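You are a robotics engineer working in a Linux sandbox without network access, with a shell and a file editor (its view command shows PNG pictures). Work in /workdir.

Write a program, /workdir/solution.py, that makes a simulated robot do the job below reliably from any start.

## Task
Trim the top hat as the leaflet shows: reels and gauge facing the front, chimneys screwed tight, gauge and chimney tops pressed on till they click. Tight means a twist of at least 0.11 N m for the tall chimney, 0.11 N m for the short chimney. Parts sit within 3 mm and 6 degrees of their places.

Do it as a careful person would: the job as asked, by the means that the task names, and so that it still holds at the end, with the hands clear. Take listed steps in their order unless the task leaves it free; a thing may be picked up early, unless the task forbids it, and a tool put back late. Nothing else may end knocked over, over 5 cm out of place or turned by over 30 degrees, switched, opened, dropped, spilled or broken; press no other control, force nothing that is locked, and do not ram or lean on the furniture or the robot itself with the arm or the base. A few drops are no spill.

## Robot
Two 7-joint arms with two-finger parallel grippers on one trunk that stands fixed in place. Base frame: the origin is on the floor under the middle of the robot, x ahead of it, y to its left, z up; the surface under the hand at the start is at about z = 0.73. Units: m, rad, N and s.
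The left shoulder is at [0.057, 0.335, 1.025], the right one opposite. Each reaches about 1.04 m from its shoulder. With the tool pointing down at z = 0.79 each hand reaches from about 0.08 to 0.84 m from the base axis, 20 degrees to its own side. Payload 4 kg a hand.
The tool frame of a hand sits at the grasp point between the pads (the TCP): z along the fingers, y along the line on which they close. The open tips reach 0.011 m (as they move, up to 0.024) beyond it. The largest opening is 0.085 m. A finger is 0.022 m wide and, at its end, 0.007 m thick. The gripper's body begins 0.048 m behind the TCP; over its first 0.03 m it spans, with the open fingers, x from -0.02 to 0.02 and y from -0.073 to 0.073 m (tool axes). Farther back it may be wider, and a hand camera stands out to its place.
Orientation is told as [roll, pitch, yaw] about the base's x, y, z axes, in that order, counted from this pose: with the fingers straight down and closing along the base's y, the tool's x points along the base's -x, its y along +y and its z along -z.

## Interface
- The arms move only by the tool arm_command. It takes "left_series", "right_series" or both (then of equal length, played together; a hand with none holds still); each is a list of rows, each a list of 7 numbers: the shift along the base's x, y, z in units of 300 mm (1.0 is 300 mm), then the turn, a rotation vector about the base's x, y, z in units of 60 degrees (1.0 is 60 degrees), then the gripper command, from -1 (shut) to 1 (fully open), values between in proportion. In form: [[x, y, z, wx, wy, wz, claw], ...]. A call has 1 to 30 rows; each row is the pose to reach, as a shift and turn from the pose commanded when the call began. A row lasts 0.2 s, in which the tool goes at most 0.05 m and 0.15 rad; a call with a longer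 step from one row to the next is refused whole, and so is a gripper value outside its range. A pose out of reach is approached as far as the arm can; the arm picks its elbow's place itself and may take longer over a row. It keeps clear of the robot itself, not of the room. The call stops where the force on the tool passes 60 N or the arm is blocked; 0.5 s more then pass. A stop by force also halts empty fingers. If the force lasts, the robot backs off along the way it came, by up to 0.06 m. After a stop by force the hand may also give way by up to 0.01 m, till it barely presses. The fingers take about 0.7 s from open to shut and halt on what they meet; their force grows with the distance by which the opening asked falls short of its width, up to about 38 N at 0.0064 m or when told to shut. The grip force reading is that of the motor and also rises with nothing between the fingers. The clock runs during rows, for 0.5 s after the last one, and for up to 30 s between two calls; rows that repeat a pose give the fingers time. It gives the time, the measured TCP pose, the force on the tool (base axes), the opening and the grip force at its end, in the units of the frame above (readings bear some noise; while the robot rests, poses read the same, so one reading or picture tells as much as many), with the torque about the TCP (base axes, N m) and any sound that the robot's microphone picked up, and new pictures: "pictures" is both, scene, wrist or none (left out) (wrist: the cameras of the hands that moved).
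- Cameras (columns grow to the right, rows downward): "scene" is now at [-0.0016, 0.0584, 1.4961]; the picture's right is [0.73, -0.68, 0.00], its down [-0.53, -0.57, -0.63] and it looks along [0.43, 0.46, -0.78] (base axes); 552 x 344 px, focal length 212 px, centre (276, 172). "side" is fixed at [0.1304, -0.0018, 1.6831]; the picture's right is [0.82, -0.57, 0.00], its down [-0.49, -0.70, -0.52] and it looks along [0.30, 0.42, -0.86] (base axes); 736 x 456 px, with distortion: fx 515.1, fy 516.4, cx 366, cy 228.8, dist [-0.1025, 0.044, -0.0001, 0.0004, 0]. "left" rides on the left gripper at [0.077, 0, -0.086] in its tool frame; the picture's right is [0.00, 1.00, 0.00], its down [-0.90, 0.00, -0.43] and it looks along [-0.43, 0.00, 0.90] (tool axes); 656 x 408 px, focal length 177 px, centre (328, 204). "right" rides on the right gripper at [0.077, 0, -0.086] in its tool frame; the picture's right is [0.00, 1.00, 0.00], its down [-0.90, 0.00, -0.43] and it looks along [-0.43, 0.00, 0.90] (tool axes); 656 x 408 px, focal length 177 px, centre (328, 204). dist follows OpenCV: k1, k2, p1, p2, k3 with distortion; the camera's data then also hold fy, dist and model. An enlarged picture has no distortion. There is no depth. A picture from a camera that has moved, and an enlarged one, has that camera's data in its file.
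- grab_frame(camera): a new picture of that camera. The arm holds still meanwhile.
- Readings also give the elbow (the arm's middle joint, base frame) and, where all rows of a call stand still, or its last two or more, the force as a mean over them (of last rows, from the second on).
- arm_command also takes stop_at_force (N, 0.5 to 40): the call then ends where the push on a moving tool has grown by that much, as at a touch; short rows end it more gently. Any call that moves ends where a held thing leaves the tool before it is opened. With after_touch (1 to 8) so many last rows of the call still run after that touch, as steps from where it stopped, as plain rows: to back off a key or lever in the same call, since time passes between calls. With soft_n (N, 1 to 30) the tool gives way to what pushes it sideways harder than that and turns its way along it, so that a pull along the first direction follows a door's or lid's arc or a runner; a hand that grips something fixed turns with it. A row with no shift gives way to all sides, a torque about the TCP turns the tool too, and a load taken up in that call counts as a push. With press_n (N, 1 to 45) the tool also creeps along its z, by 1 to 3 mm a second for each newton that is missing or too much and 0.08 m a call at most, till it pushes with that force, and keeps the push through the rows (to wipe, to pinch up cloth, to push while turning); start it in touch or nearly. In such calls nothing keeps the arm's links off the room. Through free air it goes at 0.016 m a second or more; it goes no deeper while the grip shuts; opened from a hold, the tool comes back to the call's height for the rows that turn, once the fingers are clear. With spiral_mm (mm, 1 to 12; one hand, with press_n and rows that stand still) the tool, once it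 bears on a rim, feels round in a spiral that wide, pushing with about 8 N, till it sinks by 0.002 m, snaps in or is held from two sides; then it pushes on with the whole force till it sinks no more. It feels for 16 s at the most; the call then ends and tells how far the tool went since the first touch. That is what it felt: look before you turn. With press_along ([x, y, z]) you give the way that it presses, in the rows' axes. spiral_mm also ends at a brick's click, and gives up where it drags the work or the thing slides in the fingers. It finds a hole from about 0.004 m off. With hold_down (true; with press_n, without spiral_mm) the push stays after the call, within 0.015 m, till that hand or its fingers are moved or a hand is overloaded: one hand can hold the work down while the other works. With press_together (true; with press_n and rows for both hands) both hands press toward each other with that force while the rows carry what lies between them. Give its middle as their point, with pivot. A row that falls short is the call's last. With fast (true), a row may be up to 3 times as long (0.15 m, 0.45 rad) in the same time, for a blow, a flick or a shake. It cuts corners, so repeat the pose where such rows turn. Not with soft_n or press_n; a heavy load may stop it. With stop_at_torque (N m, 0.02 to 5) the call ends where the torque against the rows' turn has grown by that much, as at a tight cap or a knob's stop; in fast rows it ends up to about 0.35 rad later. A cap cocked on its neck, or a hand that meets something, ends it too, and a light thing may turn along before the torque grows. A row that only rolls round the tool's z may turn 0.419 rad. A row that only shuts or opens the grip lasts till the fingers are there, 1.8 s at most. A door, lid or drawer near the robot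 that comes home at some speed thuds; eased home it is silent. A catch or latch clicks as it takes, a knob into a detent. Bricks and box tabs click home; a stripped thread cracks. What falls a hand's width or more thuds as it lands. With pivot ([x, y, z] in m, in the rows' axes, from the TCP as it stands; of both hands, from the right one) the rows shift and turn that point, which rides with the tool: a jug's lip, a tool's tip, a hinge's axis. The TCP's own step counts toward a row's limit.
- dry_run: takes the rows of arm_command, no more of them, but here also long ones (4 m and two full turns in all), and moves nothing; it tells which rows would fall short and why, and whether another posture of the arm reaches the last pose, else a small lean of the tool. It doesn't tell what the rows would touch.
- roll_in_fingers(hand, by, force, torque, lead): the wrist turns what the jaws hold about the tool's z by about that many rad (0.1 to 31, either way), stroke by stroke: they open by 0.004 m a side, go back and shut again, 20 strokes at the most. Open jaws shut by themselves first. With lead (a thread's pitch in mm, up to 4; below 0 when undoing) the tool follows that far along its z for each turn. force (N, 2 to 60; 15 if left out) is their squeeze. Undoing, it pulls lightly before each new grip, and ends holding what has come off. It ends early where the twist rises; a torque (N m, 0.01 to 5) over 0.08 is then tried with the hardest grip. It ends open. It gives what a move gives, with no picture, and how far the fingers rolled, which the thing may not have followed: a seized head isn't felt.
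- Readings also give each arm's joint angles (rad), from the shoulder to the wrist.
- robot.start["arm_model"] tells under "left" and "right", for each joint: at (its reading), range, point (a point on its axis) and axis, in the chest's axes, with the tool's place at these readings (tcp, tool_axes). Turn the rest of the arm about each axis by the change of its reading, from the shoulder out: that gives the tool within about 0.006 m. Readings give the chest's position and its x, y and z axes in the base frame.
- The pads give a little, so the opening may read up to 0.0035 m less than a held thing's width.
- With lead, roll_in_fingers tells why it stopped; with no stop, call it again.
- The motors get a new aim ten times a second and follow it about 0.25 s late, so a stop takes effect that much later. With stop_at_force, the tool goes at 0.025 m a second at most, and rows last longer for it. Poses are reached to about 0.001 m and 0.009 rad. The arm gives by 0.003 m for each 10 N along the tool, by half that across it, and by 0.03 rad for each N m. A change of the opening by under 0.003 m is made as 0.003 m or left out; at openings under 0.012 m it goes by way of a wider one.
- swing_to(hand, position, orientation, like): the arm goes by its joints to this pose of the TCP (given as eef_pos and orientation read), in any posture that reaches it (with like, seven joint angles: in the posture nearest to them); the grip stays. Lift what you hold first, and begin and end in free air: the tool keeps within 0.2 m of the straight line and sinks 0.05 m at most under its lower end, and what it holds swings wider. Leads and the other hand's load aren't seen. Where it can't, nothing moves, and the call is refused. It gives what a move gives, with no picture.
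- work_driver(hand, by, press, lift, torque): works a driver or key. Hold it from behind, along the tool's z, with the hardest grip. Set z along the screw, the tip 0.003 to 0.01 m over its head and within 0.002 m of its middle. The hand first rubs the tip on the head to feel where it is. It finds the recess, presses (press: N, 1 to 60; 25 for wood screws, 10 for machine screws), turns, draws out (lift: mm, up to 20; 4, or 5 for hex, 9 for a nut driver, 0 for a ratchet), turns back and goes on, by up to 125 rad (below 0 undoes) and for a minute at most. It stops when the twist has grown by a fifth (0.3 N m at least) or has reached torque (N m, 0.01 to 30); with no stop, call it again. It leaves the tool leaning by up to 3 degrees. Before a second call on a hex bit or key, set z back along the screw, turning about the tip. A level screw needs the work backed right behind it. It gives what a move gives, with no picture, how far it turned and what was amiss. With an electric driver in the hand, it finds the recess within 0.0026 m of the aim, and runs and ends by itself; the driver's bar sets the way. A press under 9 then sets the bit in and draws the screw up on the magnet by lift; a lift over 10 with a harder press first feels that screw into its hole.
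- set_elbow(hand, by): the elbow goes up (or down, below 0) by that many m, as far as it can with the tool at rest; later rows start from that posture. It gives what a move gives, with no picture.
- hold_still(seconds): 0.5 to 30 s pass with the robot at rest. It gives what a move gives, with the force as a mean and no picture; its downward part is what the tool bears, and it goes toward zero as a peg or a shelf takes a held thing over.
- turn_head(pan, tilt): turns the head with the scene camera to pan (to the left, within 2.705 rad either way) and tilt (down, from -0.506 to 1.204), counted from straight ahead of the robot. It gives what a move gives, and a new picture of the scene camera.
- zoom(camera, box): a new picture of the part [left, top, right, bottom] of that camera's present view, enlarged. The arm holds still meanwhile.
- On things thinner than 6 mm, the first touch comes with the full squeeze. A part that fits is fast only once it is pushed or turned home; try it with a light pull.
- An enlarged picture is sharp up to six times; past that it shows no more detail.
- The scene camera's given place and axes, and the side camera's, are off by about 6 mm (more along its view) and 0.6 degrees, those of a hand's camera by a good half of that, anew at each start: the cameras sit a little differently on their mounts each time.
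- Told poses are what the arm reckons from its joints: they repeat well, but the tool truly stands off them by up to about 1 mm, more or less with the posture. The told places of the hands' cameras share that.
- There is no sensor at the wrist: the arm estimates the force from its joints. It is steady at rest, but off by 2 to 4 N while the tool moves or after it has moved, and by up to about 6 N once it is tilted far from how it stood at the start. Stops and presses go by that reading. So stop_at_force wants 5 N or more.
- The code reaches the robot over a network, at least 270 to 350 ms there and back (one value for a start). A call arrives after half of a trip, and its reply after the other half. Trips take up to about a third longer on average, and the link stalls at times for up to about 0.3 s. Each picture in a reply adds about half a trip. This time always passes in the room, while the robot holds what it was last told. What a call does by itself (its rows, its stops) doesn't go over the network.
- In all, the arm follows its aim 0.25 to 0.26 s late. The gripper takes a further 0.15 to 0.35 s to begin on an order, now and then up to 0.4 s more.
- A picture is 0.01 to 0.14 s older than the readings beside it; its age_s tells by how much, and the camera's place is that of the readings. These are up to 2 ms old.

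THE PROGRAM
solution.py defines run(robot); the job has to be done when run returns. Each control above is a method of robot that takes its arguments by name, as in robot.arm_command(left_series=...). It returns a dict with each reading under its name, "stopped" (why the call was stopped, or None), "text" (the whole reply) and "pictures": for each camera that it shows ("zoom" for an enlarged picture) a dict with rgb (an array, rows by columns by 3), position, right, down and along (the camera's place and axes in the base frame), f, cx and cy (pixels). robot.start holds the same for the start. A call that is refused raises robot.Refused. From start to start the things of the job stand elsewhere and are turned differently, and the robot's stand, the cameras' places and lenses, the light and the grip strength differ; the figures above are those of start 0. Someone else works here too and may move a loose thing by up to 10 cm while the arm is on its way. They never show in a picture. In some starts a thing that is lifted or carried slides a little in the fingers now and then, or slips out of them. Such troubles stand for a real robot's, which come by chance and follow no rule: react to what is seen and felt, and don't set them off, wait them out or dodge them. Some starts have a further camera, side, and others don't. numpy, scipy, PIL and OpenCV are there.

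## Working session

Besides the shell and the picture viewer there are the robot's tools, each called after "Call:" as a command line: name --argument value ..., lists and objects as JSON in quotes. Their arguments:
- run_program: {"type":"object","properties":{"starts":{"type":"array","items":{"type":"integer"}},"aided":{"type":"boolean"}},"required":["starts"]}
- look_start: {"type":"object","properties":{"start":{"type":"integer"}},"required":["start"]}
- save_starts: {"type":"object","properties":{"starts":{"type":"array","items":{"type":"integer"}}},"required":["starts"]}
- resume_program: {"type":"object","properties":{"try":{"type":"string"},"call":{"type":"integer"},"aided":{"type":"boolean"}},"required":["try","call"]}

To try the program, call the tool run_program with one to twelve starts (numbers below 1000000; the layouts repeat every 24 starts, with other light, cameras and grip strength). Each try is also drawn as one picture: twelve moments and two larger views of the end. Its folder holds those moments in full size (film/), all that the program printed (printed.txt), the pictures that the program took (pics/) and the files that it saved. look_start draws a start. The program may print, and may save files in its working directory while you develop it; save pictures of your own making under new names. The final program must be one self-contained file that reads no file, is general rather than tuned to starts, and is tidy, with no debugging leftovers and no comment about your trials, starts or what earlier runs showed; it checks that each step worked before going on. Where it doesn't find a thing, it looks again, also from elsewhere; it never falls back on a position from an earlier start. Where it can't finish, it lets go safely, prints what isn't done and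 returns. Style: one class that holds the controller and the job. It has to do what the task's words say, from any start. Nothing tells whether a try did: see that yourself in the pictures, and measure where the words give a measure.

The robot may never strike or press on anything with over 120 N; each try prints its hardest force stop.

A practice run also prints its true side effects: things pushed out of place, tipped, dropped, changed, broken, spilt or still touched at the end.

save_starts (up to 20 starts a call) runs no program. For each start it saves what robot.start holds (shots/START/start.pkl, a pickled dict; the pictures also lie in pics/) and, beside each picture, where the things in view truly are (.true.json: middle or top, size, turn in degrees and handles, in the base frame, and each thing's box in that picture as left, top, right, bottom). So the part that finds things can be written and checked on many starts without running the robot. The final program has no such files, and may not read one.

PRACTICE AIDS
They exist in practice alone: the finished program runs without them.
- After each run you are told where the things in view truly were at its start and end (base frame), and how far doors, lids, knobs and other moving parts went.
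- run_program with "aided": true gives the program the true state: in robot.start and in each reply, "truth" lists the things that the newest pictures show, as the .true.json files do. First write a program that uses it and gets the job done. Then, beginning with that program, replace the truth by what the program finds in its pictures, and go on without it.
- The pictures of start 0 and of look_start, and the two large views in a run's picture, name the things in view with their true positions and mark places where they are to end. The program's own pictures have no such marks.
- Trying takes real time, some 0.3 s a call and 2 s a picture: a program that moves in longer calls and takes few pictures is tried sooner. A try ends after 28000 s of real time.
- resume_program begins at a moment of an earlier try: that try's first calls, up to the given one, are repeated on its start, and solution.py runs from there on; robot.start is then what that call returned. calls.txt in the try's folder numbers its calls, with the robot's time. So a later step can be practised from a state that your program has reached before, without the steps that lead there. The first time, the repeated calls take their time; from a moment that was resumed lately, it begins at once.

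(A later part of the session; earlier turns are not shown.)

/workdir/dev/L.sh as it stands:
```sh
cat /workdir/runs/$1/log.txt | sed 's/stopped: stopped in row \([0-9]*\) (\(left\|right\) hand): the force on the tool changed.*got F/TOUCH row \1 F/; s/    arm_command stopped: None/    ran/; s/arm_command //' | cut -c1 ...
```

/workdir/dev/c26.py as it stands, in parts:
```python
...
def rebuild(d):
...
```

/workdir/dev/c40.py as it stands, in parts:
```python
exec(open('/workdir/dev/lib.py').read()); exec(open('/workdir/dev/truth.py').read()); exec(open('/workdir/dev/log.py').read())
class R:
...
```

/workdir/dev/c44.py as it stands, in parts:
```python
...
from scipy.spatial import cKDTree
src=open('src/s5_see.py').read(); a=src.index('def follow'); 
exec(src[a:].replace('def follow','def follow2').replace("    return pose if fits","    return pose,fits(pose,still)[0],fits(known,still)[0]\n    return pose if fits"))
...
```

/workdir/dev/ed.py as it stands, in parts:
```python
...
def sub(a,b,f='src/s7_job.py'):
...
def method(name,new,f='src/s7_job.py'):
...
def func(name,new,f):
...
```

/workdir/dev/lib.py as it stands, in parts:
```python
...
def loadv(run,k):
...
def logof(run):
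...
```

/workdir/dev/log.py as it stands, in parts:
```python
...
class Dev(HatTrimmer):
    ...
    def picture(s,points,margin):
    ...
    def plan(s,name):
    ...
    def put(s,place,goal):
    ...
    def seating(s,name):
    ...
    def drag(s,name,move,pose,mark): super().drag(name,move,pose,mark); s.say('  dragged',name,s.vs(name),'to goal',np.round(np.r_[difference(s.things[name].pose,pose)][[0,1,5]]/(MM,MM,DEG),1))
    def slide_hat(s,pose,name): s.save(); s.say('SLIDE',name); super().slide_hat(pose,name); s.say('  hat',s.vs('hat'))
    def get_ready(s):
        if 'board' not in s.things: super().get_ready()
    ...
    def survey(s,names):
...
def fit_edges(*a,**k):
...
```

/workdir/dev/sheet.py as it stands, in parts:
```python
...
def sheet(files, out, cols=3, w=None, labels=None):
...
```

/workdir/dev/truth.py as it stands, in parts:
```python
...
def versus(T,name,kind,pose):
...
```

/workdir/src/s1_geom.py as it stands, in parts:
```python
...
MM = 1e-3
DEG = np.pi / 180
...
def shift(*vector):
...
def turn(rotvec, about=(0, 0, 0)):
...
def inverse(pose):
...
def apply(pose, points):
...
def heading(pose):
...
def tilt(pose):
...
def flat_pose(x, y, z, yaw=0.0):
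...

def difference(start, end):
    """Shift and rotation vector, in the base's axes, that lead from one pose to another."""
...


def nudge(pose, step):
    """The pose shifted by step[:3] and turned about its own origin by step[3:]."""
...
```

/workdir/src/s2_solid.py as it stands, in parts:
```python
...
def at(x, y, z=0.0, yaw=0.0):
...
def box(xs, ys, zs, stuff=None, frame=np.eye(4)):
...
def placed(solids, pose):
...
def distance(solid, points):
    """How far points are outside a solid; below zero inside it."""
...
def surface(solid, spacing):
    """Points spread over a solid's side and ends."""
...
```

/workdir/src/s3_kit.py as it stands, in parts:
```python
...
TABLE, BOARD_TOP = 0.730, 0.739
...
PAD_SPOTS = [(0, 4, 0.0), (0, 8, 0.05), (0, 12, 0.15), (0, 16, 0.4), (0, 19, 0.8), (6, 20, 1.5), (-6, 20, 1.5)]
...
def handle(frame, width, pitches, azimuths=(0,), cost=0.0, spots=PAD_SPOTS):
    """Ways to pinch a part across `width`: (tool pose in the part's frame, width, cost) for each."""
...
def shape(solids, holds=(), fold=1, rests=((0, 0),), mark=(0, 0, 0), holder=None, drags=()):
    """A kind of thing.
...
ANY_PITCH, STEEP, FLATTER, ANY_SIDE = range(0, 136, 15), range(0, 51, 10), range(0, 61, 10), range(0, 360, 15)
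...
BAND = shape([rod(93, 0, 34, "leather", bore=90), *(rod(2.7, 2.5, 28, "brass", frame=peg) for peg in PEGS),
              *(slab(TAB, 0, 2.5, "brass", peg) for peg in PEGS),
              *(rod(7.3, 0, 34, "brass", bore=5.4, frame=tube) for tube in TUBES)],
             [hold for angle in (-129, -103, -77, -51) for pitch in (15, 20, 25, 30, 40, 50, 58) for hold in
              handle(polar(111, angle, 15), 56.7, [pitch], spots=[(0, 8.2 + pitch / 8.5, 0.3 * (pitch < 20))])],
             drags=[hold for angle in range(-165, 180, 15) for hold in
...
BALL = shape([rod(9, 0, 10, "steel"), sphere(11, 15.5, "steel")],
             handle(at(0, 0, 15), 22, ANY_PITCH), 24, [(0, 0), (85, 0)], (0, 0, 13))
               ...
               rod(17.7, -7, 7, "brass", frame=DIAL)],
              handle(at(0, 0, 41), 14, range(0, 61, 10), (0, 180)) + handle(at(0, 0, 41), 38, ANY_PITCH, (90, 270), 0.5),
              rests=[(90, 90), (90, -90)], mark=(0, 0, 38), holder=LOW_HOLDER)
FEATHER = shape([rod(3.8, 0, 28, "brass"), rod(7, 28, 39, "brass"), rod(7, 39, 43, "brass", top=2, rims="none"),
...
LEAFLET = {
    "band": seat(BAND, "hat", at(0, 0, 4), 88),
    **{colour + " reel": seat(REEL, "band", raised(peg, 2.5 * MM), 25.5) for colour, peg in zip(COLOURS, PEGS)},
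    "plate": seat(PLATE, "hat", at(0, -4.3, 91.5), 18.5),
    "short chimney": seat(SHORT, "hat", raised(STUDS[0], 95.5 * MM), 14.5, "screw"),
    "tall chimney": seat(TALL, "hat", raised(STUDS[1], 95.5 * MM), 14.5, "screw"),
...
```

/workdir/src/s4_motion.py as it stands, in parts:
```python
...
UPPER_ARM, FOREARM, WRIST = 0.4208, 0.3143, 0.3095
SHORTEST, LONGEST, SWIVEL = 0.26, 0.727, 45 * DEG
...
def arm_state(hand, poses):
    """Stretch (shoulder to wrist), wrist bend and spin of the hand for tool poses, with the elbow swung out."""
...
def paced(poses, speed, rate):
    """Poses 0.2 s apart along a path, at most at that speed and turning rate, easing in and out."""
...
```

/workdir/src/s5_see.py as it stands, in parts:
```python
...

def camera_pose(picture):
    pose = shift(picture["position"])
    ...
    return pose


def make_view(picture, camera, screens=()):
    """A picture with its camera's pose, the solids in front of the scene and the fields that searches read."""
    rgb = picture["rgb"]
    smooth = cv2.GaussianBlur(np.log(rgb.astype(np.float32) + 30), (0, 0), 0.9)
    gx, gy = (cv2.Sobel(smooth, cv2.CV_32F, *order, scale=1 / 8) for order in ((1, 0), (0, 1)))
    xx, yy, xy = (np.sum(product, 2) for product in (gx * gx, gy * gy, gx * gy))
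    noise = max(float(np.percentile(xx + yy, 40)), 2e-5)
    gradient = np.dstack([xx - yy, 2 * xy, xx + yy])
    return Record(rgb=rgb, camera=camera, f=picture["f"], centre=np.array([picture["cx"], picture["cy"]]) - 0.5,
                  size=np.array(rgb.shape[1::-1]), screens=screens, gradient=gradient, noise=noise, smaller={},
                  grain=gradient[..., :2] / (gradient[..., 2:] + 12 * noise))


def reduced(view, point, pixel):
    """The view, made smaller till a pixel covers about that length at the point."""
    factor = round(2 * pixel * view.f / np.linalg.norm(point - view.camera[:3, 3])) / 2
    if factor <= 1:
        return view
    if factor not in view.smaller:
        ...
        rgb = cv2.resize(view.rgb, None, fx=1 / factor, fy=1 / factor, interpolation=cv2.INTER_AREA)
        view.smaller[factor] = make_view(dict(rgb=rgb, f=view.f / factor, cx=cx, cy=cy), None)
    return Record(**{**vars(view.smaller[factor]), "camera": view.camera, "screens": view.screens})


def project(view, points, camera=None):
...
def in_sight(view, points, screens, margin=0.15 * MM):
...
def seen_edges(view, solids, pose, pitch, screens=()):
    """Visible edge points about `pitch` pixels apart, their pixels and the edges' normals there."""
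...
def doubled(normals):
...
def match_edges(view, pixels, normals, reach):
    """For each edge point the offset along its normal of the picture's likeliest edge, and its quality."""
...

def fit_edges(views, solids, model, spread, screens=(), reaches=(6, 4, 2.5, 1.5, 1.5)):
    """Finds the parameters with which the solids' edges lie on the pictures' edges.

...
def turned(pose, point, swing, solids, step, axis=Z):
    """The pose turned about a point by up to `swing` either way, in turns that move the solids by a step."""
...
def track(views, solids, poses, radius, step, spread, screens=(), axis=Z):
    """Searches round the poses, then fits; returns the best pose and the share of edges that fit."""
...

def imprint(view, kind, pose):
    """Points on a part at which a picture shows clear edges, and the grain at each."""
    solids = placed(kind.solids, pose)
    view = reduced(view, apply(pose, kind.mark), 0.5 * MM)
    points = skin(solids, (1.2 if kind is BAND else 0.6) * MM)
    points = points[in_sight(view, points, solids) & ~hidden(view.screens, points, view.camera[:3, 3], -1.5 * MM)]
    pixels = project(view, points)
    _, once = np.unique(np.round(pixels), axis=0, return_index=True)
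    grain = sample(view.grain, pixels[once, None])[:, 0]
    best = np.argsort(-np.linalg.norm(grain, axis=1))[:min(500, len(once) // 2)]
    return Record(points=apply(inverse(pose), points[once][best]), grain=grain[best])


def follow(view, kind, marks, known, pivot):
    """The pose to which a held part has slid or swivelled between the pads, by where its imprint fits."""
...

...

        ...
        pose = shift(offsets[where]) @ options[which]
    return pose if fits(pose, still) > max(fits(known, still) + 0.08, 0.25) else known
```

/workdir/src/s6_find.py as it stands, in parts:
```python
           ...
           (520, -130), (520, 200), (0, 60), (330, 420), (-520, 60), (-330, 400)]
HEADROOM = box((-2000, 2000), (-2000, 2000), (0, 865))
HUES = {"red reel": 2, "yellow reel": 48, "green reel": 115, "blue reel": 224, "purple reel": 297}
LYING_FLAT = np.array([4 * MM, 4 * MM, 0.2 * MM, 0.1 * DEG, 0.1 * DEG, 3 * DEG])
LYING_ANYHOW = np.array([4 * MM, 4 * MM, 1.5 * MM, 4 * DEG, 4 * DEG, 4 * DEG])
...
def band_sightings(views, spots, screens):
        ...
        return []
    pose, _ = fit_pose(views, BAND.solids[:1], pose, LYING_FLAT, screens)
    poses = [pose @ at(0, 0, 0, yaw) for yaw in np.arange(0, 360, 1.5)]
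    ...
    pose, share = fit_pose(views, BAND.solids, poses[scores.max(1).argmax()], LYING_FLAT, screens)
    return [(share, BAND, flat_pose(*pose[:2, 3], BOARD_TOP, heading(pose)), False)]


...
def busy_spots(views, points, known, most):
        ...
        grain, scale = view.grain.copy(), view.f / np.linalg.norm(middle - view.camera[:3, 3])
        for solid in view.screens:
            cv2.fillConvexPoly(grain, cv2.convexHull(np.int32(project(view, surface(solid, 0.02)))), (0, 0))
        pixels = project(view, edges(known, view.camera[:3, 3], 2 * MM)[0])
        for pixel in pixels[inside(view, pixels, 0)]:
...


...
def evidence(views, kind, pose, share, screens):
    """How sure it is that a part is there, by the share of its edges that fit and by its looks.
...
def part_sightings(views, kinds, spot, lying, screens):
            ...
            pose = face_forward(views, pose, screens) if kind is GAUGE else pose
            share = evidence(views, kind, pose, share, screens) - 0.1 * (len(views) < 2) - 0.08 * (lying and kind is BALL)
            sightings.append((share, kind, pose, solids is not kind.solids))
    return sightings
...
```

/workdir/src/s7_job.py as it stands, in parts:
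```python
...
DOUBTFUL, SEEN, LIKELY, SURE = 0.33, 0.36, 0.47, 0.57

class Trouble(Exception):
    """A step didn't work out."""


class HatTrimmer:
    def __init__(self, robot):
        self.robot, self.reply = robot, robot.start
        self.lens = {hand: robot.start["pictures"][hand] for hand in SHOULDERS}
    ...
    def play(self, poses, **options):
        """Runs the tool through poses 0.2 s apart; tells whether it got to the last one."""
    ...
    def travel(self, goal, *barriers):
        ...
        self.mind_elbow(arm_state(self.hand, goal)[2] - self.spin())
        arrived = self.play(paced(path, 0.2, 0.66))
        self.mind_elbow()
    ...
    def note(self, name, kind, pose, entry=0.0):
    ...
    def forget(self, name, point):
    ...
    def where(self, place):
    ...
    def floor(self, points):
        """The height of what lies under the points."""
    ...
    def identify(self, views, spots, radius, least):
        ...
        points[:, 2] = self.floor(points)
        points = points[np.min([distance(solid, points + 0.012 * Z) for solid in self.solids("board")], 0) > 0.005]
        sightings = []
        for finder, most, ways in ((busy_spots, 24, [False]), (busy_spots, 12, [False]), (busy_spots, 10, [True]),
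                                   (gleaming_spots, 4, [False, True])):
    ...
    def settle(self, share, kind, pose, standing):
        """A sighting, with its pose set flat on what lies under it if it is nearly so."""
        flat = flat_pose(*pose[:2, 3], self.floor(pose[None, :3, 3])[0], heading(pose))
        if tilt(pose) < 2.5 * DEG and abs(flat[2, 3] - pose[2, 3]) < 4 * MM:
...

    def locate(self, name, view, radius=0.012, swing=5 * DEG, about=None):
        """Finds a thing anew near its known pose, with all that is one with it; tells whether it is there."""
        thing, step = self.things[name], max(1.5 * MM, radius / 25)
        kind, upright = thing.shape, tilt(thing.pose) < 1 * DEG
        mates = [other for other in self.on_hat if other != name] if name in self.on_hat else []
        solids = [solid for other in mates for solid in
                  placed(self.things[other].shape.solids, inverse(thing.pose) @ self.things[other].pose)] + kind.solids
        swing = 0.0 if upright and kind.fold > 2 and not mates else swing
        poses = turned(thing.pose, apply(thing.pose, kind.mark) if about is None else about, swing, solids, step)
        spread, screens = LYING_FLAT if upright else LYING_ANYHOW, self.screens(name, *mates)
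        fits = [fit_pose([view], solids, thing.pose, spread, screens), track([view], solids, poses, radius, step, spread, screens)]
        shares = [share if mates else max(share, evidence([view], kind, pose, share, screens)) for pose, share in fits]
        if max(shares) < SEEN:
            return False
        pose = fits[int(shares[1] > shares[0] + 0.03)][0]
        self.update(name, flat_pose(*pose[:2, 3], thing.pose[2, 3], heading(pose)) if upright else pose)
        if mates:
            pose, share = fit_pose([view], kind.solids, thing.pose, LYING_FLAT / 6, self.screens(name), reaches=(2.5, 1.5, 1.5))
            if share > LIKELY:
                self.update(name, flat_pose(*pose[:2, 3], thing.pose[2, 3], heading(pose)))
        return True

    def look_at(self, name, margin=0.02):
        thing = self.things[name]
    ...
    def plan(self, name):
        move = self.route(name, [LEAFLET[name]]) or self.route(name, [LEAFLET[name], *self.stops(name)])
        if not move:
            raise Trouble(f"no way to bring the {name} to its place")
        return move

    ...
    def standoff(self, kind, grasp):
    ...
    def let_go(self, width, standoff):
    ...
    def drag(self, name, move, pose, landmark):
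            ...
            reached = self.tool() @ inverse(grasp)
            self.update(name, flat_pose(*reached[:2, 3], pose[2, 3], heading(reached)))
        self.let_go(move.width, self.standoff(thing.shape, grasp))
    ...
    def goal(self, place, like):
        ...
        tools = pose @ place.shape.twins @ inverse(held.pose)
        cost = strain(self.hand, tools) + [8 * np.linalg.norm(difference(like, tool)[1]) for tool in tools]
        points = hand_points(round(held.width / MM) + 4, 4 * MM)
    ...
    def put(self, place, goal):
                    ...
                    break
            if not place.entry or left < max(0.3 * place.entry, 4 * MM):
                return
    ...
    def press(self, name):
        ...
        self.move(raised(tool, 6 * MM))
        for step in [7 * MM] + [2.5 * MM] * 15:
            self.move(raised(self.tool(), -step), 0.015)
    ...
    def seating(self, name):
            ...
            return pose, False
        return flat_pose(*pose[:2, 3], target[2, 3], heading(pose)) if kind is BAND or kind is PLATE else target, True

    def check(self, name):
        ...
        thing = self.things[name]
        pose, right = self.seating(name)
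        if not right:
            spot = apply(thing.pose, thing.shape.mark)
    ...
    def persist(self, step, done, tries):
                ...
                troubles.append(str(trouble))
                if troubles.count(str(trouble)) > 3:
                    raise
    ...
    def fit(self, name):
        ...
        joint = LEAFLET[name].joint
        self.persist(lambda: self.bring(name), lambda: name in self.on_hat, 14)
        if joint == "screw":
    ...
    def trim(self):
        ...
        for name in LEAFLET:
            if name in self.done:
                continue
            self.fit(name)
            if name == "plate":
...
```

```bash
cd /workdir; nproc; for r in 036_start1 037_start2 038_start9; do echo == $r; sh dev/L.sh $r 150 | grep -A22 "PRESS gauge" | head -24; done; sed -n 424,442p runs/039_start32/calls.txt | cut -c1-260
```

```text
2
== 036_start1
[472|988] PRESS gauge
[474|992]   locate v111 gauge True 0.55 0.55 0.31 moved [0.8 0.5 0. ] 1.3 err d(0.6 -0.5 0.3) tilt 0/0 dyaw -0.7
[482|1005] TROUBLE the gauge doesn't click
[482|1005]   pressed lean 0 False
[482|1005] PRESS gauge
[484|1006]   locate v112 gauge True 0.55 0.55 0.48 moved [ 1.8 -0.4  0. ] 0.1 err d(-0.6 0.1 0.3) tilt 0/0 dyaw -0.5
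[492|1020] TROUBLE the gauge doesn't click
[492|1020]   pressed lean 0 False
[492|1020] PRESS gauge
[494|1022]   locate v113 gauge True 0.53 0.53 0.48 moved [0.8 0.1 0. ] 0.2 err d(-0.8 0.2 0.3) tilt 0/0 dyaw 0.2
[502|1033] TROUBLE the gauge doesn't click
[502|1033]   pressed lean 0 False
[502|1033] TROUBLE the gauge doesn't click
== 037_start2
[388|836] PRESS gauge
[390|839]   locate v97 gauge True 0.60 0.60 0.54 moved [0.4 0.6 0. ] 0.0 err d(-0.4 2.3 -0.8) tilt 0/0 dyaw 0.6
[398|851] TROUBLE the gauge doesn't click
[398|851]   pressed lean 10 False
[398|851] PRESS gauge
[400|852]   locate v98 gauge True 0.58 0.58 0.54 moved [ 0.5 -1.7  0. ] 0.6 err d(-0.8 1.6 -0.8) tilt 0/0 dyaw 0.2
[408|864] TROUBLE the gauge doesn't click
[408|864]   pressed lean 10 False
[408|864] PRESS gauge
[410|865]   locate v99 gauge True 0.56 0.56 0.53 moved [ 1.6 -0.1  0. ] 0.4 err d(-1.2 2.5 -0.8) tilt 0/0 dyaw 0.6
[418|877] TROUBLE the gauge doesn't click
[418|877]   pressed lean 10 False
[418|877] TROUBLE the gauge doesn't click
== 038_start9
[93|216] PRESS gauge
[95|220]   locate v39 gauge True 0.77 0.77 0.53 moved [-1.3 -0.6  0. ] 0.1 err d(-1.5 1.2 -0.8) tilt 0/0 dyaw -0.5
[97|223]     push 0 [ 0.2 -0.4  1.4] [2.4, 2.5, 1.8] 0.0
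[98|225]     push 1 [ 0.5 -0.4  0.1] [2.2, 2.3, 3.8] 0.0
[99|226]     push 2 [ 0.4 -0.5 -1.7] [1.8, 1.9, 1.9] 0.0
[100|227]     push 3 [ 0.5 -0.5 -2.6] [2.1, 1.9, 4.1] 0.0
[101|228]     push 4 [ 0.5 -0.5 -3.4] [1.7, 1.3, 2.7] 0.0
[102|230]     push 5 [ 0.2  0.  -5. ] [1.4, 1.6, 5.5] 0.0
[103|231]     push 6 [ 0.1 -0.3 -7. ] [1.7, 1.7, 5.1] 0.0
[104|232]     push 7 [ 0.3 -0.5 -8.7] [1.0, 1.3, 10.1] 0.0
[105|233]     push 8 [ 0.3 -0.8 -9.7] [2.8, 2.4, 5.2] 0.0
[106|234]     push 9 [ -0.   -0.5 -10.8] [2.2, 1.7, 8.4] 0.0
[107|236]     push 10 [  0.1  -0.6 -11.1] [1.1, 1.8, 13.5] 0.0
[108|237]     push 11 [ -0.1  -0.8 -13.3] [2.7, 0.8, 8.0] 0.0
[109|238]     push 12 [  0.5  -0.6 -15. ] [2.9, 0.2, 6.3] 0.0
[110|239]     push 13 [  0.4  -0.6 -16.5] [2.0, -0.4, 7.9] 0.0
[111|241]     push 14 [  0.6   0.  -17.4] [1.7, -0.4, 8.7] 0.0
[112|242]     push 15 [  0.5  -0.2 -18.3] [1.5, -0.4, 9.7] 0.0
[113|243]     push 16 [  0.5  -0.3 -19.4] [1.8, 0.3, 11.9] 0.0
[114|244]     push 17 [  0.6  -0.3 -19.9] [1.2, 0.1, 12.1] 0.0
[115|246]     push 18 [  0.4  -0.2 -20.6] [0.5, 0.2, 14.2] 0.0
[116|247]     ran F [-2.2 -0.6 27. ] ['heard: snap']
[116|247]     push 19 [  0.5  -0.5 -16.6] [-2.2, -0.6, 27.0] 0.0
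424 907.8 s zoom
425 909.6 s arm_command
426 911.2 s arm_command
427 912.4 s arm_command
428 913.6 s arm_command
429 914.8 s arm_command
430 916.0 s arm_command
431 917.1 s arm_command
432 918.3 s arm_command
433 919.5 s arm_command
434 920.7 s arm_command
435 921.9 s arm_command
436 923.2 s arm_command
437 924.4 s arm_command
438 925.5 s arm_command
439 926.7 s arm_command
440 927.9 s arm_command
441 929.9 s arm_command
442 934.3 s arm_command
```

```bash
cd /workdir; cat > /tmp/e1.py <<'E'
exec(open('/workdir/dev/ed.py').read())
S3,S4,S5,S6='src/s3_kit.py','src/s4_motion.py','src/s5_see.py','src/s6_find.py'
# gauge: holds across other diameters of the dial
sub('''              handle(at(0, 0, 41), 14, range(0, 61, 10), (0, 180)) + handle(at(0, 0, 41), 38, ANY_PITCH, (90, 270), 0.5),
''','''              handle(at(0, 0, 41), 14, FLATTER, (0, 180)) + handle(at(0, 0, 41), 38, ANY_PITCH, (90, 270), 0.5)
              + [hold for angle in (-60, -40, -20, 20, 40, 60) for hold in
                 handle(at(0, 0, 41) @ turn(Y * angle * DEG), 38, (60, 75, 90, 105, 120), (90, 270), 1.0, PAD_SPOTS[3:5])],
''',S3)
func('strain','''
def strain(hand, poses, leeway=0.0):
    """How awkward tool poses are for the arm; infinite where it can't take them. Plans keep the leeway in hand."""
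    stretch, bend, spin = arm_state(hand, poses)
    lean = np.arccos(np.clip(-poses[..., 2, 2], -1, 1))
    wrist = poses[..., :3, 3] - WRIST * poses[..., :3, 2]
    spare = [(LONGEST - stretch) / 0.004, (stretch - SHORTEST) / 0.012, (bend - 0.45) / 0.08, (1.95 - bend) / 0.08,
             (2.55 - abs(spin)) / 0.2, (63 * DEG - lean) / 0.1, (np.hypot(wrist[..., 0], wrist[..., 1]) - 0.2) / 0.01,
             (wrist[..., 0] - 0.08) / 0.015]
    cost = ((lean / 45 / DEG) ** 2 + (np.maximum(stretch - 0.69, 0) / 0.04) ** 2
            + (np.maximum(0.32 - stretch, 0) / 0.06) ** 2 + (spin / 3) ** 4 + 2 * np.maximum(-poses[..., 2, 0], 0))
    return np.where(np.min(spare, 0) > -leeway, cost, np.inf)
''',S4)
sub("cost = strain(self.hand, tools) + [8","cost = strain(self.hand, tools, leeway=1) + [8")
func('make_view','''
def make_view(picture, camera, screens=()):
    """A picture with its camera's pose and the fields that searches read, blank where the screens stand."""
    rgb = picture["rgb"]
    view = Record(rgb=rgb, camera=camera, f=picture["f"], centre=np.array([picture["cx"], picture["cy"]]) - 0.5,
                  size=np.array(rgb.shape[1::-1]), screens=screens, smaller={})
    smooth = cv2.GaussianBlur(np.log(rgb.astype(np.float32) + 30), (0, 0), 0.9)
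    gx, gy = (cv2.Sobel(smooth, cv2.CV_32F, *order, scale=1 / 8) for order in ((1, 0), (0, 1)))
    xx, yy, xy = (np.sum(product, 2) for product in (gx * gx, gy * gy, gx * gy))
    view.noise = max(float(np.percentile(xx + yy, 40)), 2e-5)
    view.gradient = np.dstack([xx - yy, 2 * xy, xx + yy])
    for solid in screens:
        hull = cv2.convexHull(np.int32(project(view, surface(solid, 0.02)) + 0.5))
        cv2.fillConvexPoly(view.gradient, hull, (0, 0, 0))
        cv2.polylines(view.gradient, [hull], True, (0, 0, 0), int(view.f / 90) + 4)
    view.grain = view.gradient[..., :2] / (view.gradient[..., 2:] + 12 * view.noise)
    return view
''',S5)
sub("cx=cx, cy=cy), None)\n","cx=cx, cy=cy), view.camera, view.screens)\n",S5)
sub('''    return Record(**{**vars(view.smaller[factor]), "camera": view.camera, "screens": view.screens})''','''    return view.smaller[factor]''',S5)
sub('''        for solid in view.screens:
            cv2.fillConvexPoly(grain, cv2.convexHull(np.int32(project(view, surface(solid, 0.02)))), (0, 0))
''','',S6)
func('imprint','''
def imprint(view, kind, pose):
    """Where a picture shows a part's edges, in the part's frame, and the grain there; None if too few show."""
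    view = reduced(view, apply(pose, kind.mark), 0.5 * MM)
    points, pixels, normals = seen_edges(view, kind.solids, pose, 3 if kind is BAND else 1)
    keep = in_sight(view, points, (), -1.5 * MM)
    if keep.sum() < 100:
        return None
    points, normals = points[keep], normals[keep]
    offset, quality = match_edges(view, pixels[keep], normals, 2.5)
    depth = apply(inverse(view.camera), points)[:, 2]
    points += ((offset * depth / view.f)[:, None] * normals) @ view.camera[:3, :2].T
    return Record(points=apply(inverse(pose), points), grain=doubled(normals) * quality[:, None])
''',S5)
sub("max(fits(known, still) + 0.08, 0.25)","max(fits(known, still) + 0.11, 0.45)",S5)
sub('''            share = evidence(views, kind, pose, share, screens) - 0.1 * (len(views) < 2) - 0.08 * (lying and kind is BALL)
''','''            shown = max(in_sight(view, apply(pose, kind.points), screens).mean() for view in views)
            share = evidence(views, kind, pose, share, screens) * min(2 * shown, 1)
            share -= 0.1 * (len(views) < 2) + 0.08 * (lying and kind is BALL)
''',S6)
sub('''HEADROOM = box''','''TABLE_TOP = box((-590, 590), (-215, 450), (-100, 100))
HEADROOM = box''',S6)
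sub('''        points = points[np.min([distance(solid, points + 0.012 * Z) for solid in self.solids("board")], 0) > 0.005]
''','''        points = points[np.min([distance(solid, points + 0.012 * Z) for solid in self.solids("board")], 0) > 0.005]
        points = points[distance(TABLE_TOP, apply(inverse(self.things["board"].pose), points)) < 0]
''')
sub('''class Trouble(Exception):
    """A step didn't work out."""
''','''class Trouble(Exception):
    """A step didn't work out."""


class Impasse(Trouble):
    """A step didn't work out, and trying it again won't help."""
''')
method('update','''
    def mates(self, name):
        """The things that stay with a thing: the rest of the hat, or the holder in which it stands."""
        thing = self.things[name]
        if name in self.on_hat:
            return [other for other in self.on_hat if other != name]
        return [other for other, stand in self.things.items()
                if stand.shape is thing.shape.holder and np.linalg.norm((stand.pose - thing.pose)[:3, 3]) < 4 * MM]

    def update(self, name, pose):
        """Takes a new pose for a thing and its mates."""
        step = pose @ inverse(self.things[name].pose)
        for other in [name, *self.mates(name)]:
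            self.things[other].pose = step @ self.things[other].pose
''')
method('locate','''
    def locate(self, name, view, radius=0.012, swing=5 * DEG, about=None):
        """Finds a thing and its mates anew near their known pose; tells whether they are there."""
        thing, mates, step = self.things[name], self.mates(name), max(1.5 * MM, radius / 25)
        kind, known, upright = thing.shape, thing.pose, tilt(thing.pose) < DEG
        solids = placed(self.solids(*(set(self.things) - set(mates))), inverse(known)) + kind.solids
        swing = 0.0 if upright and kind.fold > 2 and not mates else swing
        poses = turned(known, apply(known, kind.mark) if about is None else about, swing, solids, step)
        spread, screens = LYING_FLAT if upright else LYING_ANYHOW, self.screens(name, *mates)
        fits = [fit_pose([view], solids, known, spread, screens),
                track([view], solids, poses, radius, step, spread, screens)]
        shares = [share if mates else max(share, evidence([view], kind, pose, share, screens)) for pose, share in fits]
        if max(shares) < SEEN:
            return False
        jump = min(np.linalg.norm((fits[1][0] - known)[:3, 3]), 0.025)
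        pose = fits[int(shares[0] < SEEN or shares[1] > shares[0] + 0.03 + 4 * jump)][0]
        self.update(name, levelled(pose, known[2, 3]) if upright else pose)
        if mates:
            pose, share = fit_pose([view], kind.solids, thing.pose, LYING_FLAT / 6, self.screens(name), (2.5, 1.5, 1.5))
            if share > LIKELY:
                self.update(name, levelled(pose, known[2, 3]))
        return True
''')
sub('''def difference(start, end):''','''def levelled(pose, height):
    return flat_pose(*pose[:2, 3], height, heading(pose))


def difference(start, end):''','src/s1_geom.py')
sub("flat = flat_pose(*pose[:2, 3], self.floor(pose[None, :3, 3])[0], heading(pose))","flat = levelled(pose, self.floor(pose[None, :3, 3])[0])")
sub("flat_pose(*reached[:2, 3], pose[2, 3], heading(reached))","levelled(reached, pose[2, 3])")
sub("flat_pose(*pose[:2, 3], target[2, 3], heading(pose)) if kind is BAND","levelled(pose, target[2, 3]) if kind is BAND")
sub("flat_pose(*pose[:2, 3], BOARD_TOP, heading(pose))","levelled(pose, BOARD_TOP)",S6)
func('fit_pose','''
def fit_pose(views, solids, pose, spread, screens=(), reaches=REACHES):
    """Refines a pose; `spread` is the doubt about its shift and its turn. Views may disagree by a little."""
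    views = [reduced(view, apply(pose, solids[-1].middle), 0.45 * MM) for view in views]

    def model(x):
        slips = np.reshape(x[6:], (-1, 2)) if len(views) > 1 else [(0, 0)]
        return nudge(pose, x[:6]), [view.camera @ shift(*slip, 0) for view, slip in zip(views, slips)]

    spread = [*spread, *[0.6 * MM] * (2 * len(views) * (len(views) > 1))]
    step, share = fit_edges(views, solids, model, spread, screens, reaches)
    return nudge(pose, step[:6]), share
''',S5)
sub("screens=(), reaches=(6, 4, 2.5, 1.5, 1.5)):","screens=(), reaches=REACHES):",S5)
sub('''def camera_pose(picture):''','''REACHES = (6, 4, 2.5, 1.5, 1.5)


def camera_pose(picture):''',S5)
sub("arrived = self.play(paced(path, 0.2, 0.66))","arrived = self.play(paced(path, 0.13 if self.held else 0.2, 0.66))")
sub("left < max(0.3 * place.entry, 4 * MM):","left < (0.3 * place.entry if place.entry > 0.02 else 2.8 * MM):")
sub("for step in [7 * MM] + [2.5 * MM] * 15:","for step in [7 * MM] + [3 * MM] * 18:")
sub('''            pose, right = self.seating(name)
        if pose is None:''','''            again, right = self.seating(name)
            pose = pose if again is None else again
        if pose is None:''')
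method('bring','''
    def seek(self, name):
        """Looks for a lost part; if it was last seen over its place, it may have dropped onto that."""
        place = LEAFLET[name]
        if name in self.last_seen and np.linalg.norm(self.last_seen[name][:2] - self.where(place)[:2, 3]) < 0.04:
            self.note(name, place.shape, self.where(place), place.entry)
            with contextlib.suppress(Trouble):
                self.check(name)
        if name not in self.things:
            self.survey([name])
        if name not in self.things:
            raise Impasse(f"the {name} is nowhere to be seen")

    def bring(self, name):
        """Makes one move with a part: to its place, or to a stop on the way there."""
        if name not in self.things:
            return self.seek(name)
        move = self.plan(name)
        if move.place.carrier == "board" and not self.things[name].shape.lifts.all():
            return self.drag(name, move, self.where(move.place), name)
        if not self.pick(name, move):
            return
        self.put(move.place, move.goal)
        thing, grasp = self.things[name], inverse(self.held.pose)
        thing.pose, thing.entry = self.where(move.place), move.place.entry
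        self.let_go(move.width, self.standoff(thing.shape, grasp))
        if move.place is LEAFLET[name]:
            self.check(name)
''')
sub('''        if not move:
            raise Trouble(f"no way to bring''','''        if not move:
            self.forget(name, apply(self.things[name].pose, self.things[name].shape.mark))
            raise Trouble(f"no way to bring''')
sub("if troubles.count(str(trouble)) > 3:","if isinstance(trouble, Impasse) or troubles.count(str(trouble)) > 3:")
sub("lambda: name in self.on_hat, 14)","lambda: name in self.on_hat, 20)")
sub('''            if name in self.done:
                continue
''','')
E
python3 /tmp/e1.py && python3 - <<'E'
s=open('/workdir/dev/log.py').read()
s=s.replace("    def get_ready(s):","    def fit(s,name):\n        if name not in s.done: super().fit(name)\n    def get_ready(s):")
open('/workdir/dev/log.py','w').write(s)
E
grep -n "def peaks" -A8 src/s6_find.py | head -12
cat > dev/c45.py <<'E'
exec(open('/workdir/dev/c26.py').read().split("if __name__")[0])
ims=[]
for run,k in (('039_start32',117),('039_start32',109),('039_start35',81),('039_start35',26)):
    v=loadv(run,k)['v']; im=v.rgb.copy(); m=v.gradient[...,2]==0; im[m]=(im[m]*0.7+(70,0,0)).astype(np.uint8); ims.append(im)
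sheet(ims,'dev/a.png',2,None,['']*4)
E
python3 dev/c45.py
```

```text
48:def peaks(points, scores, least, most):
49-    """The points with the highest scores, 2 cm apart at least."""
50-    spots, scores = [], scores.copy()
51-    while len(spots) < most and scores.max() > least:
52-        spots.append(points[scores.argmax()])
53-        scores[np.linalg.norm(points - spots[-1], axis=1) < 0.02] = -np.inf
54-    return spots
55-
56-
```

View /workdir/dev/a.png

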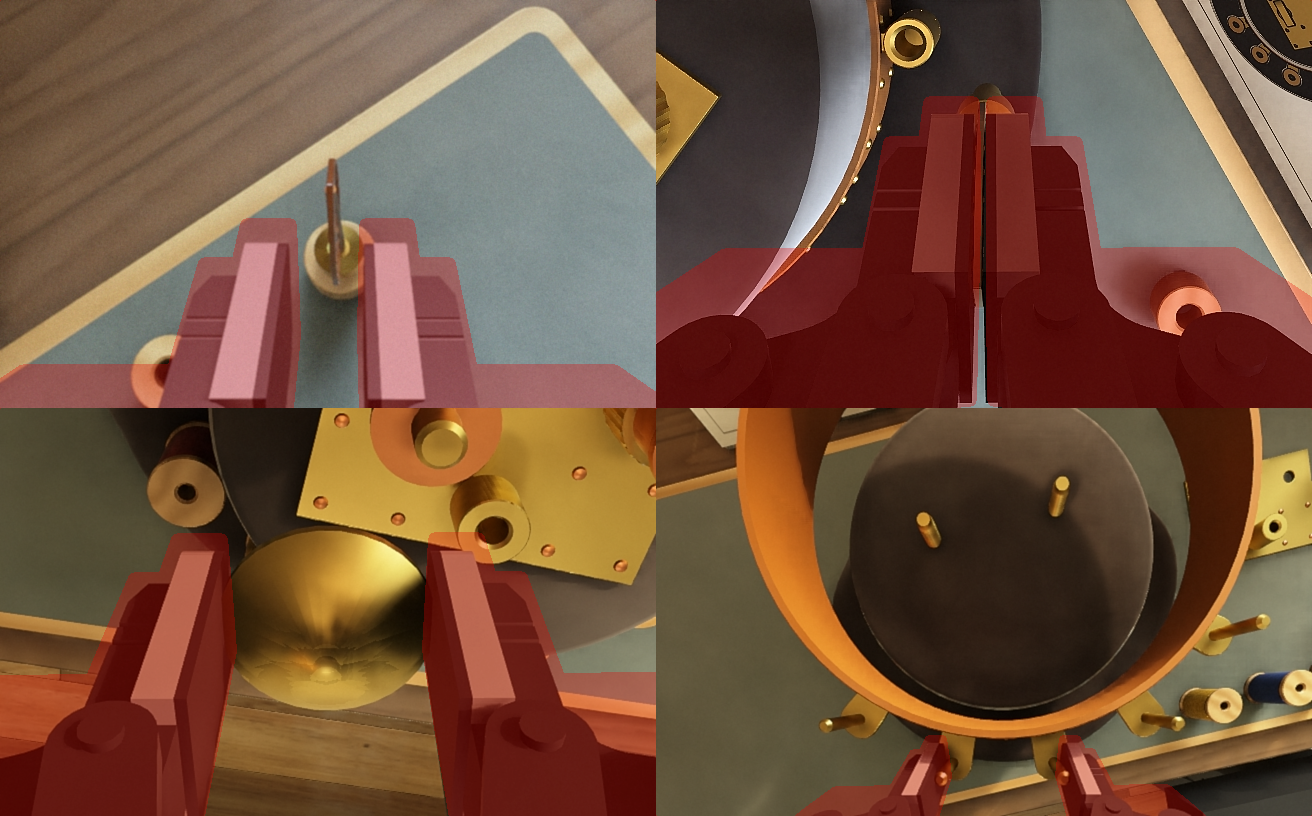

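```bash
cd /workdir; cat > dev/c46.py <<'E'
exec(open('/workdir/dev/c26.py').read().split("if __name__")[0])
SH=[]; _f=fit_edges
def fit_edges(*a,**k):
    r=_f(*a,**k); SH.append(r[1]); return r
for run in sys.argv[1:]:
    seen=set()
    for k,name,rest in re.findall(r'locate v(\d+) ([a-z ]+) (?:True|False) (.*)',logof(run)):
        if k in seen or (run.endswith('32') and int(k)>119): continue
        seen.add(k); d=loadv(run,int(k)); s=rebuild(d); by=d['by']
        a=(0.025,15*DEG) if 'take_hold' in by[:3] else (0.006,3*DEG) if 'seating' in by[:3] or 'press' in by[:3] else ()
        SH.clear(); ok=s.locate(name,d['v'],*a); t=s.things[name]
        new=versus(d['truth'],name,t.shape,t.pose); old=rest.split('err ')[-1]
        f=lambda x:np.array([float(y) for y in re.findall(r'-?\d+\.\d',x)])
        o=[float(x) for x in rest.split(' moved')[0].split()]
        if not ok or len(f(new))!=len(f(old)) or (len(f(new)) and abs(f(new)-f(old)).max()>0.5) or max(SH)<max(o)-0.06: print(run[9:],k,name,ok,np.round(SH,2),o,'|',new,'| was',old)
E
(OMP_NUM_THREADS=1 python3 dev/c46.py 039_start32 039_start30 & OMP_NUM_THREADS=1 python3 dev/c46.py 039_start35 039_start27; wait)
```

```text
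27 45 band True [0.4  0.54 0.  ] [0.43, 0.44, 0.0] | d(-0.0 -1.7 0.1) tilt 0/0 dyaw -0.2 | was d(0.1 0.6 0.1) tilt 0/0 dyaw -0.4
27 50 band True [0.46 0.52 0.  ] [0.46, 0.4, 0.0] | d(0.1 -1.5 0.1) tilt 0/0 dyaw -0.7 | was d(0.6 0.7 0.1) tilt 0/0 dyaw -0.2
27 64 band True [0.74 0.74 0.  ] [0.81, 0.81, 0.0] | d(-0.1 -2.2 0.1) tilt 0/0 dyaw -1.7 | was d(-0.1 -2.2 0.1) tilt 0/0 dyaw -1.7
32 64 band True [0.73 0.73 0.  ] [0.81, 0.81, 0.0] | d(-2.7 -1.8 0.1) tilt 0/0 dyaw -1.1 | was d(-2.6 -1.8 0.1) tilt 0/0 dyaw -1.1
32 76 hat True [0.7  0.68 0.55] [0.77, 0.73, 0.67] | d(-0.4 1.4 0.1) tilt 0/0 dyaw -0.1 | was d(-0.6 1.5 0.1) tilt 0/0 dyaw 0.1
32 77 hat True [0.5  0.53 0.55] [0.53, 0.53, 0.45] | d(-0.2 2.6 0.1) tilt 0/0 dyaw 0.3 | was d(0.2 2.0 0.1) tilt 0/0 dyaw 0.0
32 100 ball True [0.6  0.6  0.78] [0.64, 0.64, 0.92] | d(-1.7 0.3 0.3) tilt 0/0 | was d(-1.8 0.2 0.3) tilt 0/0
32 107 right feather True [0.59 0.59 0.48] [0.52, 0.52] | d(-0.4 -0.5 0.1) tilt 0/0 dyaw 4.4 | was d(-0.4 0.8 0.1) tilt 0/0 dyaw 1.8
32 113 left feather True [0.58 0.55 0.56] [0.62, 0.62] | d(-1.2 -1.8 0.1) tilt 0/0 dyaw 4.0 | was d(0.2 -0.1 0.1) tilt 0/0 dyaw 3.9
32 117 left feather True [0.5  0.5  0.45] [0.45, 0.49] | d(-0.8 0.9 0.1) tilt 0/0 dyaw 2.4 | was d(-13.2 21.6 0.1) tilt 0/0 dyaw 3.9
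32 118 left feather True [0.28 0.59] [0.27, 0.63] | d(-1.5 2.4 0.1) tilt 0/0 dyaw 5.9 | was d(-28.8 46.6 0.1) tilt 0/0 dyaw 5.8
32 119 left feather False [0.08 0.24] [0.06, 0.55] | d(-28.8 46.6 0.1) tilt 0/0 dyaw 5.8 | was d(-42.8 66.0 0.1) tilt 0/0 dyaw 5.7
```

```bash
cd /workdir; sh dev/L.sh 039_start27 150 | sed -n '/BRING red/,/BRING plate/p' | grep -v "grip\|ref v\|BRING"; python3 dev/c22.py 039_start27:44 039_start27:45 039_start27:54 039_start27:56
```

```text
[79|242] PLAN red reel left lean 15/15 w 27.5  0.1s
[81|247]   locate v36 red reel True 0.87 0.87 moved [0.7 1.9 0. ] 0.0 err d(0.3 0.5 0.1) tilt 0/0
[88|259]   inhand v38  true-est tool [ 0.2  0.2 -0.3] tilt 0/0
[89|259]   locate v39 band True 0.60 0.60 0.60 moved [0.1 0.4 0. ] 0.3 err d(0.2 0.8 0.1) tilt 0/0 dyaw -0.5
[91|265]   put: above goal [-0.   0.5  0.3]
[94|268]   locate v40 band True 0.53 0.53 0.58 moved [-0.1  0.3  0. ] 0.4 err d(-0.9 0.2 0.1) tilt 0/0 dyaw -0.8
[94|268]   seating v40 red reel True 0.83 0.83 0.65 TRUE in hat [-91 -70  25] foot 7 yaw 7 tilt 0
[94|268] PLAN yellow reel left lean 0/0 w 27.5  0.7s
[96|273]   locate v41 yellow reel True 0.77 0.77 moved [-0.4  2.2  0. ] 0.0 err d(-0.5 -0.4 0.1) tilt 0/0
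[103|283]   inhand v43  true-est tool [ 0.2 -0.4 -0.1] tilt 1/0
[104|283]   locate v44 band True 0.51 0.51 0.59 moved [-0.4 -0.1  0. ] 0.0 err d(-1.3 0.0 0.1) tilt 0/0 dyaw -0.8
[106|289]   put: above goal [ 0.2 -0.1  0.5]
[109|292]   locate v45 band True 0.43 0.44 0.00 moved [0.5 0.6 0. ] 0.4 err d(0.1 0.6 0.1) tilt 0/0 dyaw -0.4
[109|292]   seating v45 yellow reel True 0.85 0.85 0.59 TRUE in hat [ -53 -103   25] foot 7 yaw -13 tilt 0
[109|292] PLAN green reel left lean 0/0 w 27.5  0.7s
[111|297]   locate v46 green reel True 0.77 0.77 moved [0.6 1.5 0. ] 0.0 err d(-0.1 0.1 0.1) tilt 0/0
[118|307]   inhand v48  true-est tool [ 0.4 -0.2 -0.8] tilt 0/0
[119|307]   locate v49 band True 0.56 0.56 0.63 moved [-0.  -0.6  0. ] 0.3 err d(0.1 -0.0 0.1) tilt 0/0 dyaw -0.7
[121|313]   put: above goal [-0.4  0.2  0.3]
[124|316]   locate v50 band True 0.46 0.40 0.00 moved [0.6 0.8 0. ] 0.5 err d(0.6 0.7 0.1) tilt 0/0 dyaw -0.2
[124|316]   seating v50 green reel True 0.82 0.82 0.58 TRUE in hat [  -3 -115   25] foot 7 yaw 43 tilt 0
[124|316] PLAN blue reel left lean 0/0 w 27.5  0.9s
[126|320]   locate v51 blue reel True 0.78 0.78 moved [0.2 1.6 0. ] 0.0 err d(0.2 -0.1 0.1) tilt 0/0
[133|330]   inhand v53  true-est tool [ 2.5 -0.6 -0.9] tilt 0/0
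[134|330]   locate v54 band True 0.56 0.56 0.63 moved [-0.8 -0.7  0. ] 0.4 err d(-0.1 0.1 0.1) tilt 0/0 dyaw -0.6
[136|336]     TOUCH row 5 F [1.4 0.3 2.7] 
[139|338]   inhand v55  true-est tool [2.3 0.1 0.1] tilt 1/0
[140|338]   locate v56 band True 0.55 0.55 0.58 moved [0.6 0.3 0. ] 0.0 err d(0.4 0.4 0.1) tilt 0/0 dyaw -0.6
[142|344]     TOUCH row 5 F [-1.  -1.9  2.4] 
[144|345]   inhand v57  true-est tool [ 1.9 -0.8 -0.5] tilt 0/0
[146|349]     TOUCH row 5 F [ 0.2 -0.7  2. ] 
[148|350]   inhand v58  true-est tool [ 2.2 -0.4 -0.1] tilt 0/0
[150|355]   put: above goal [-1.4 -0.1  0.4]
[153|358]   locate v59 band True 0.59 0.45 0.00 moved [-0.6 -2.2  0. ] 0.6 err d(-0.1 -1.7 0.1) tilt 0/0 dyaw -1.2
[153|358]   seating v59 blue reel True 0.82 0.82 0.55 TRUE in hat [  47 -103   25] foot 7 yaw 62 tilt 0
[153|358] PLAN purple reel left lean 0/0 w 27.5  1.0s
[155|362]   locate v60 purple reel True 0.80 0.80 moved [1.2 2.  0. ] 0.0 err d(-0.0 0.6 0.1) tilt 0/0
[162|373]   inhand v62  true-est tool [ 0.6 -0.6  0.1] tilt 0/0
[163|373]   locate v63 band True 0.58 0.59 0.57 moved [0.3 1.5 0. ] 0.6 err d(0.1 -0.3 0.1) tilt 0/0 dyaw -0.6
[165|379]   put: above goal [ 0.7 -0.3  0.4]
[168|382]   locate v64 band True 0.81 0.81 0.00 moved [-0.4 -2.2  0. ] 1.1 err d(-0.1 -2.2 0.1) tilt 0/0 dyaw -1.7
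[168|382]   seating v64 purple reel True 0.62 0.62 0.58 TRUE in hat [ 87 -71  25] foot 7 yaw 113 tilt 0
```

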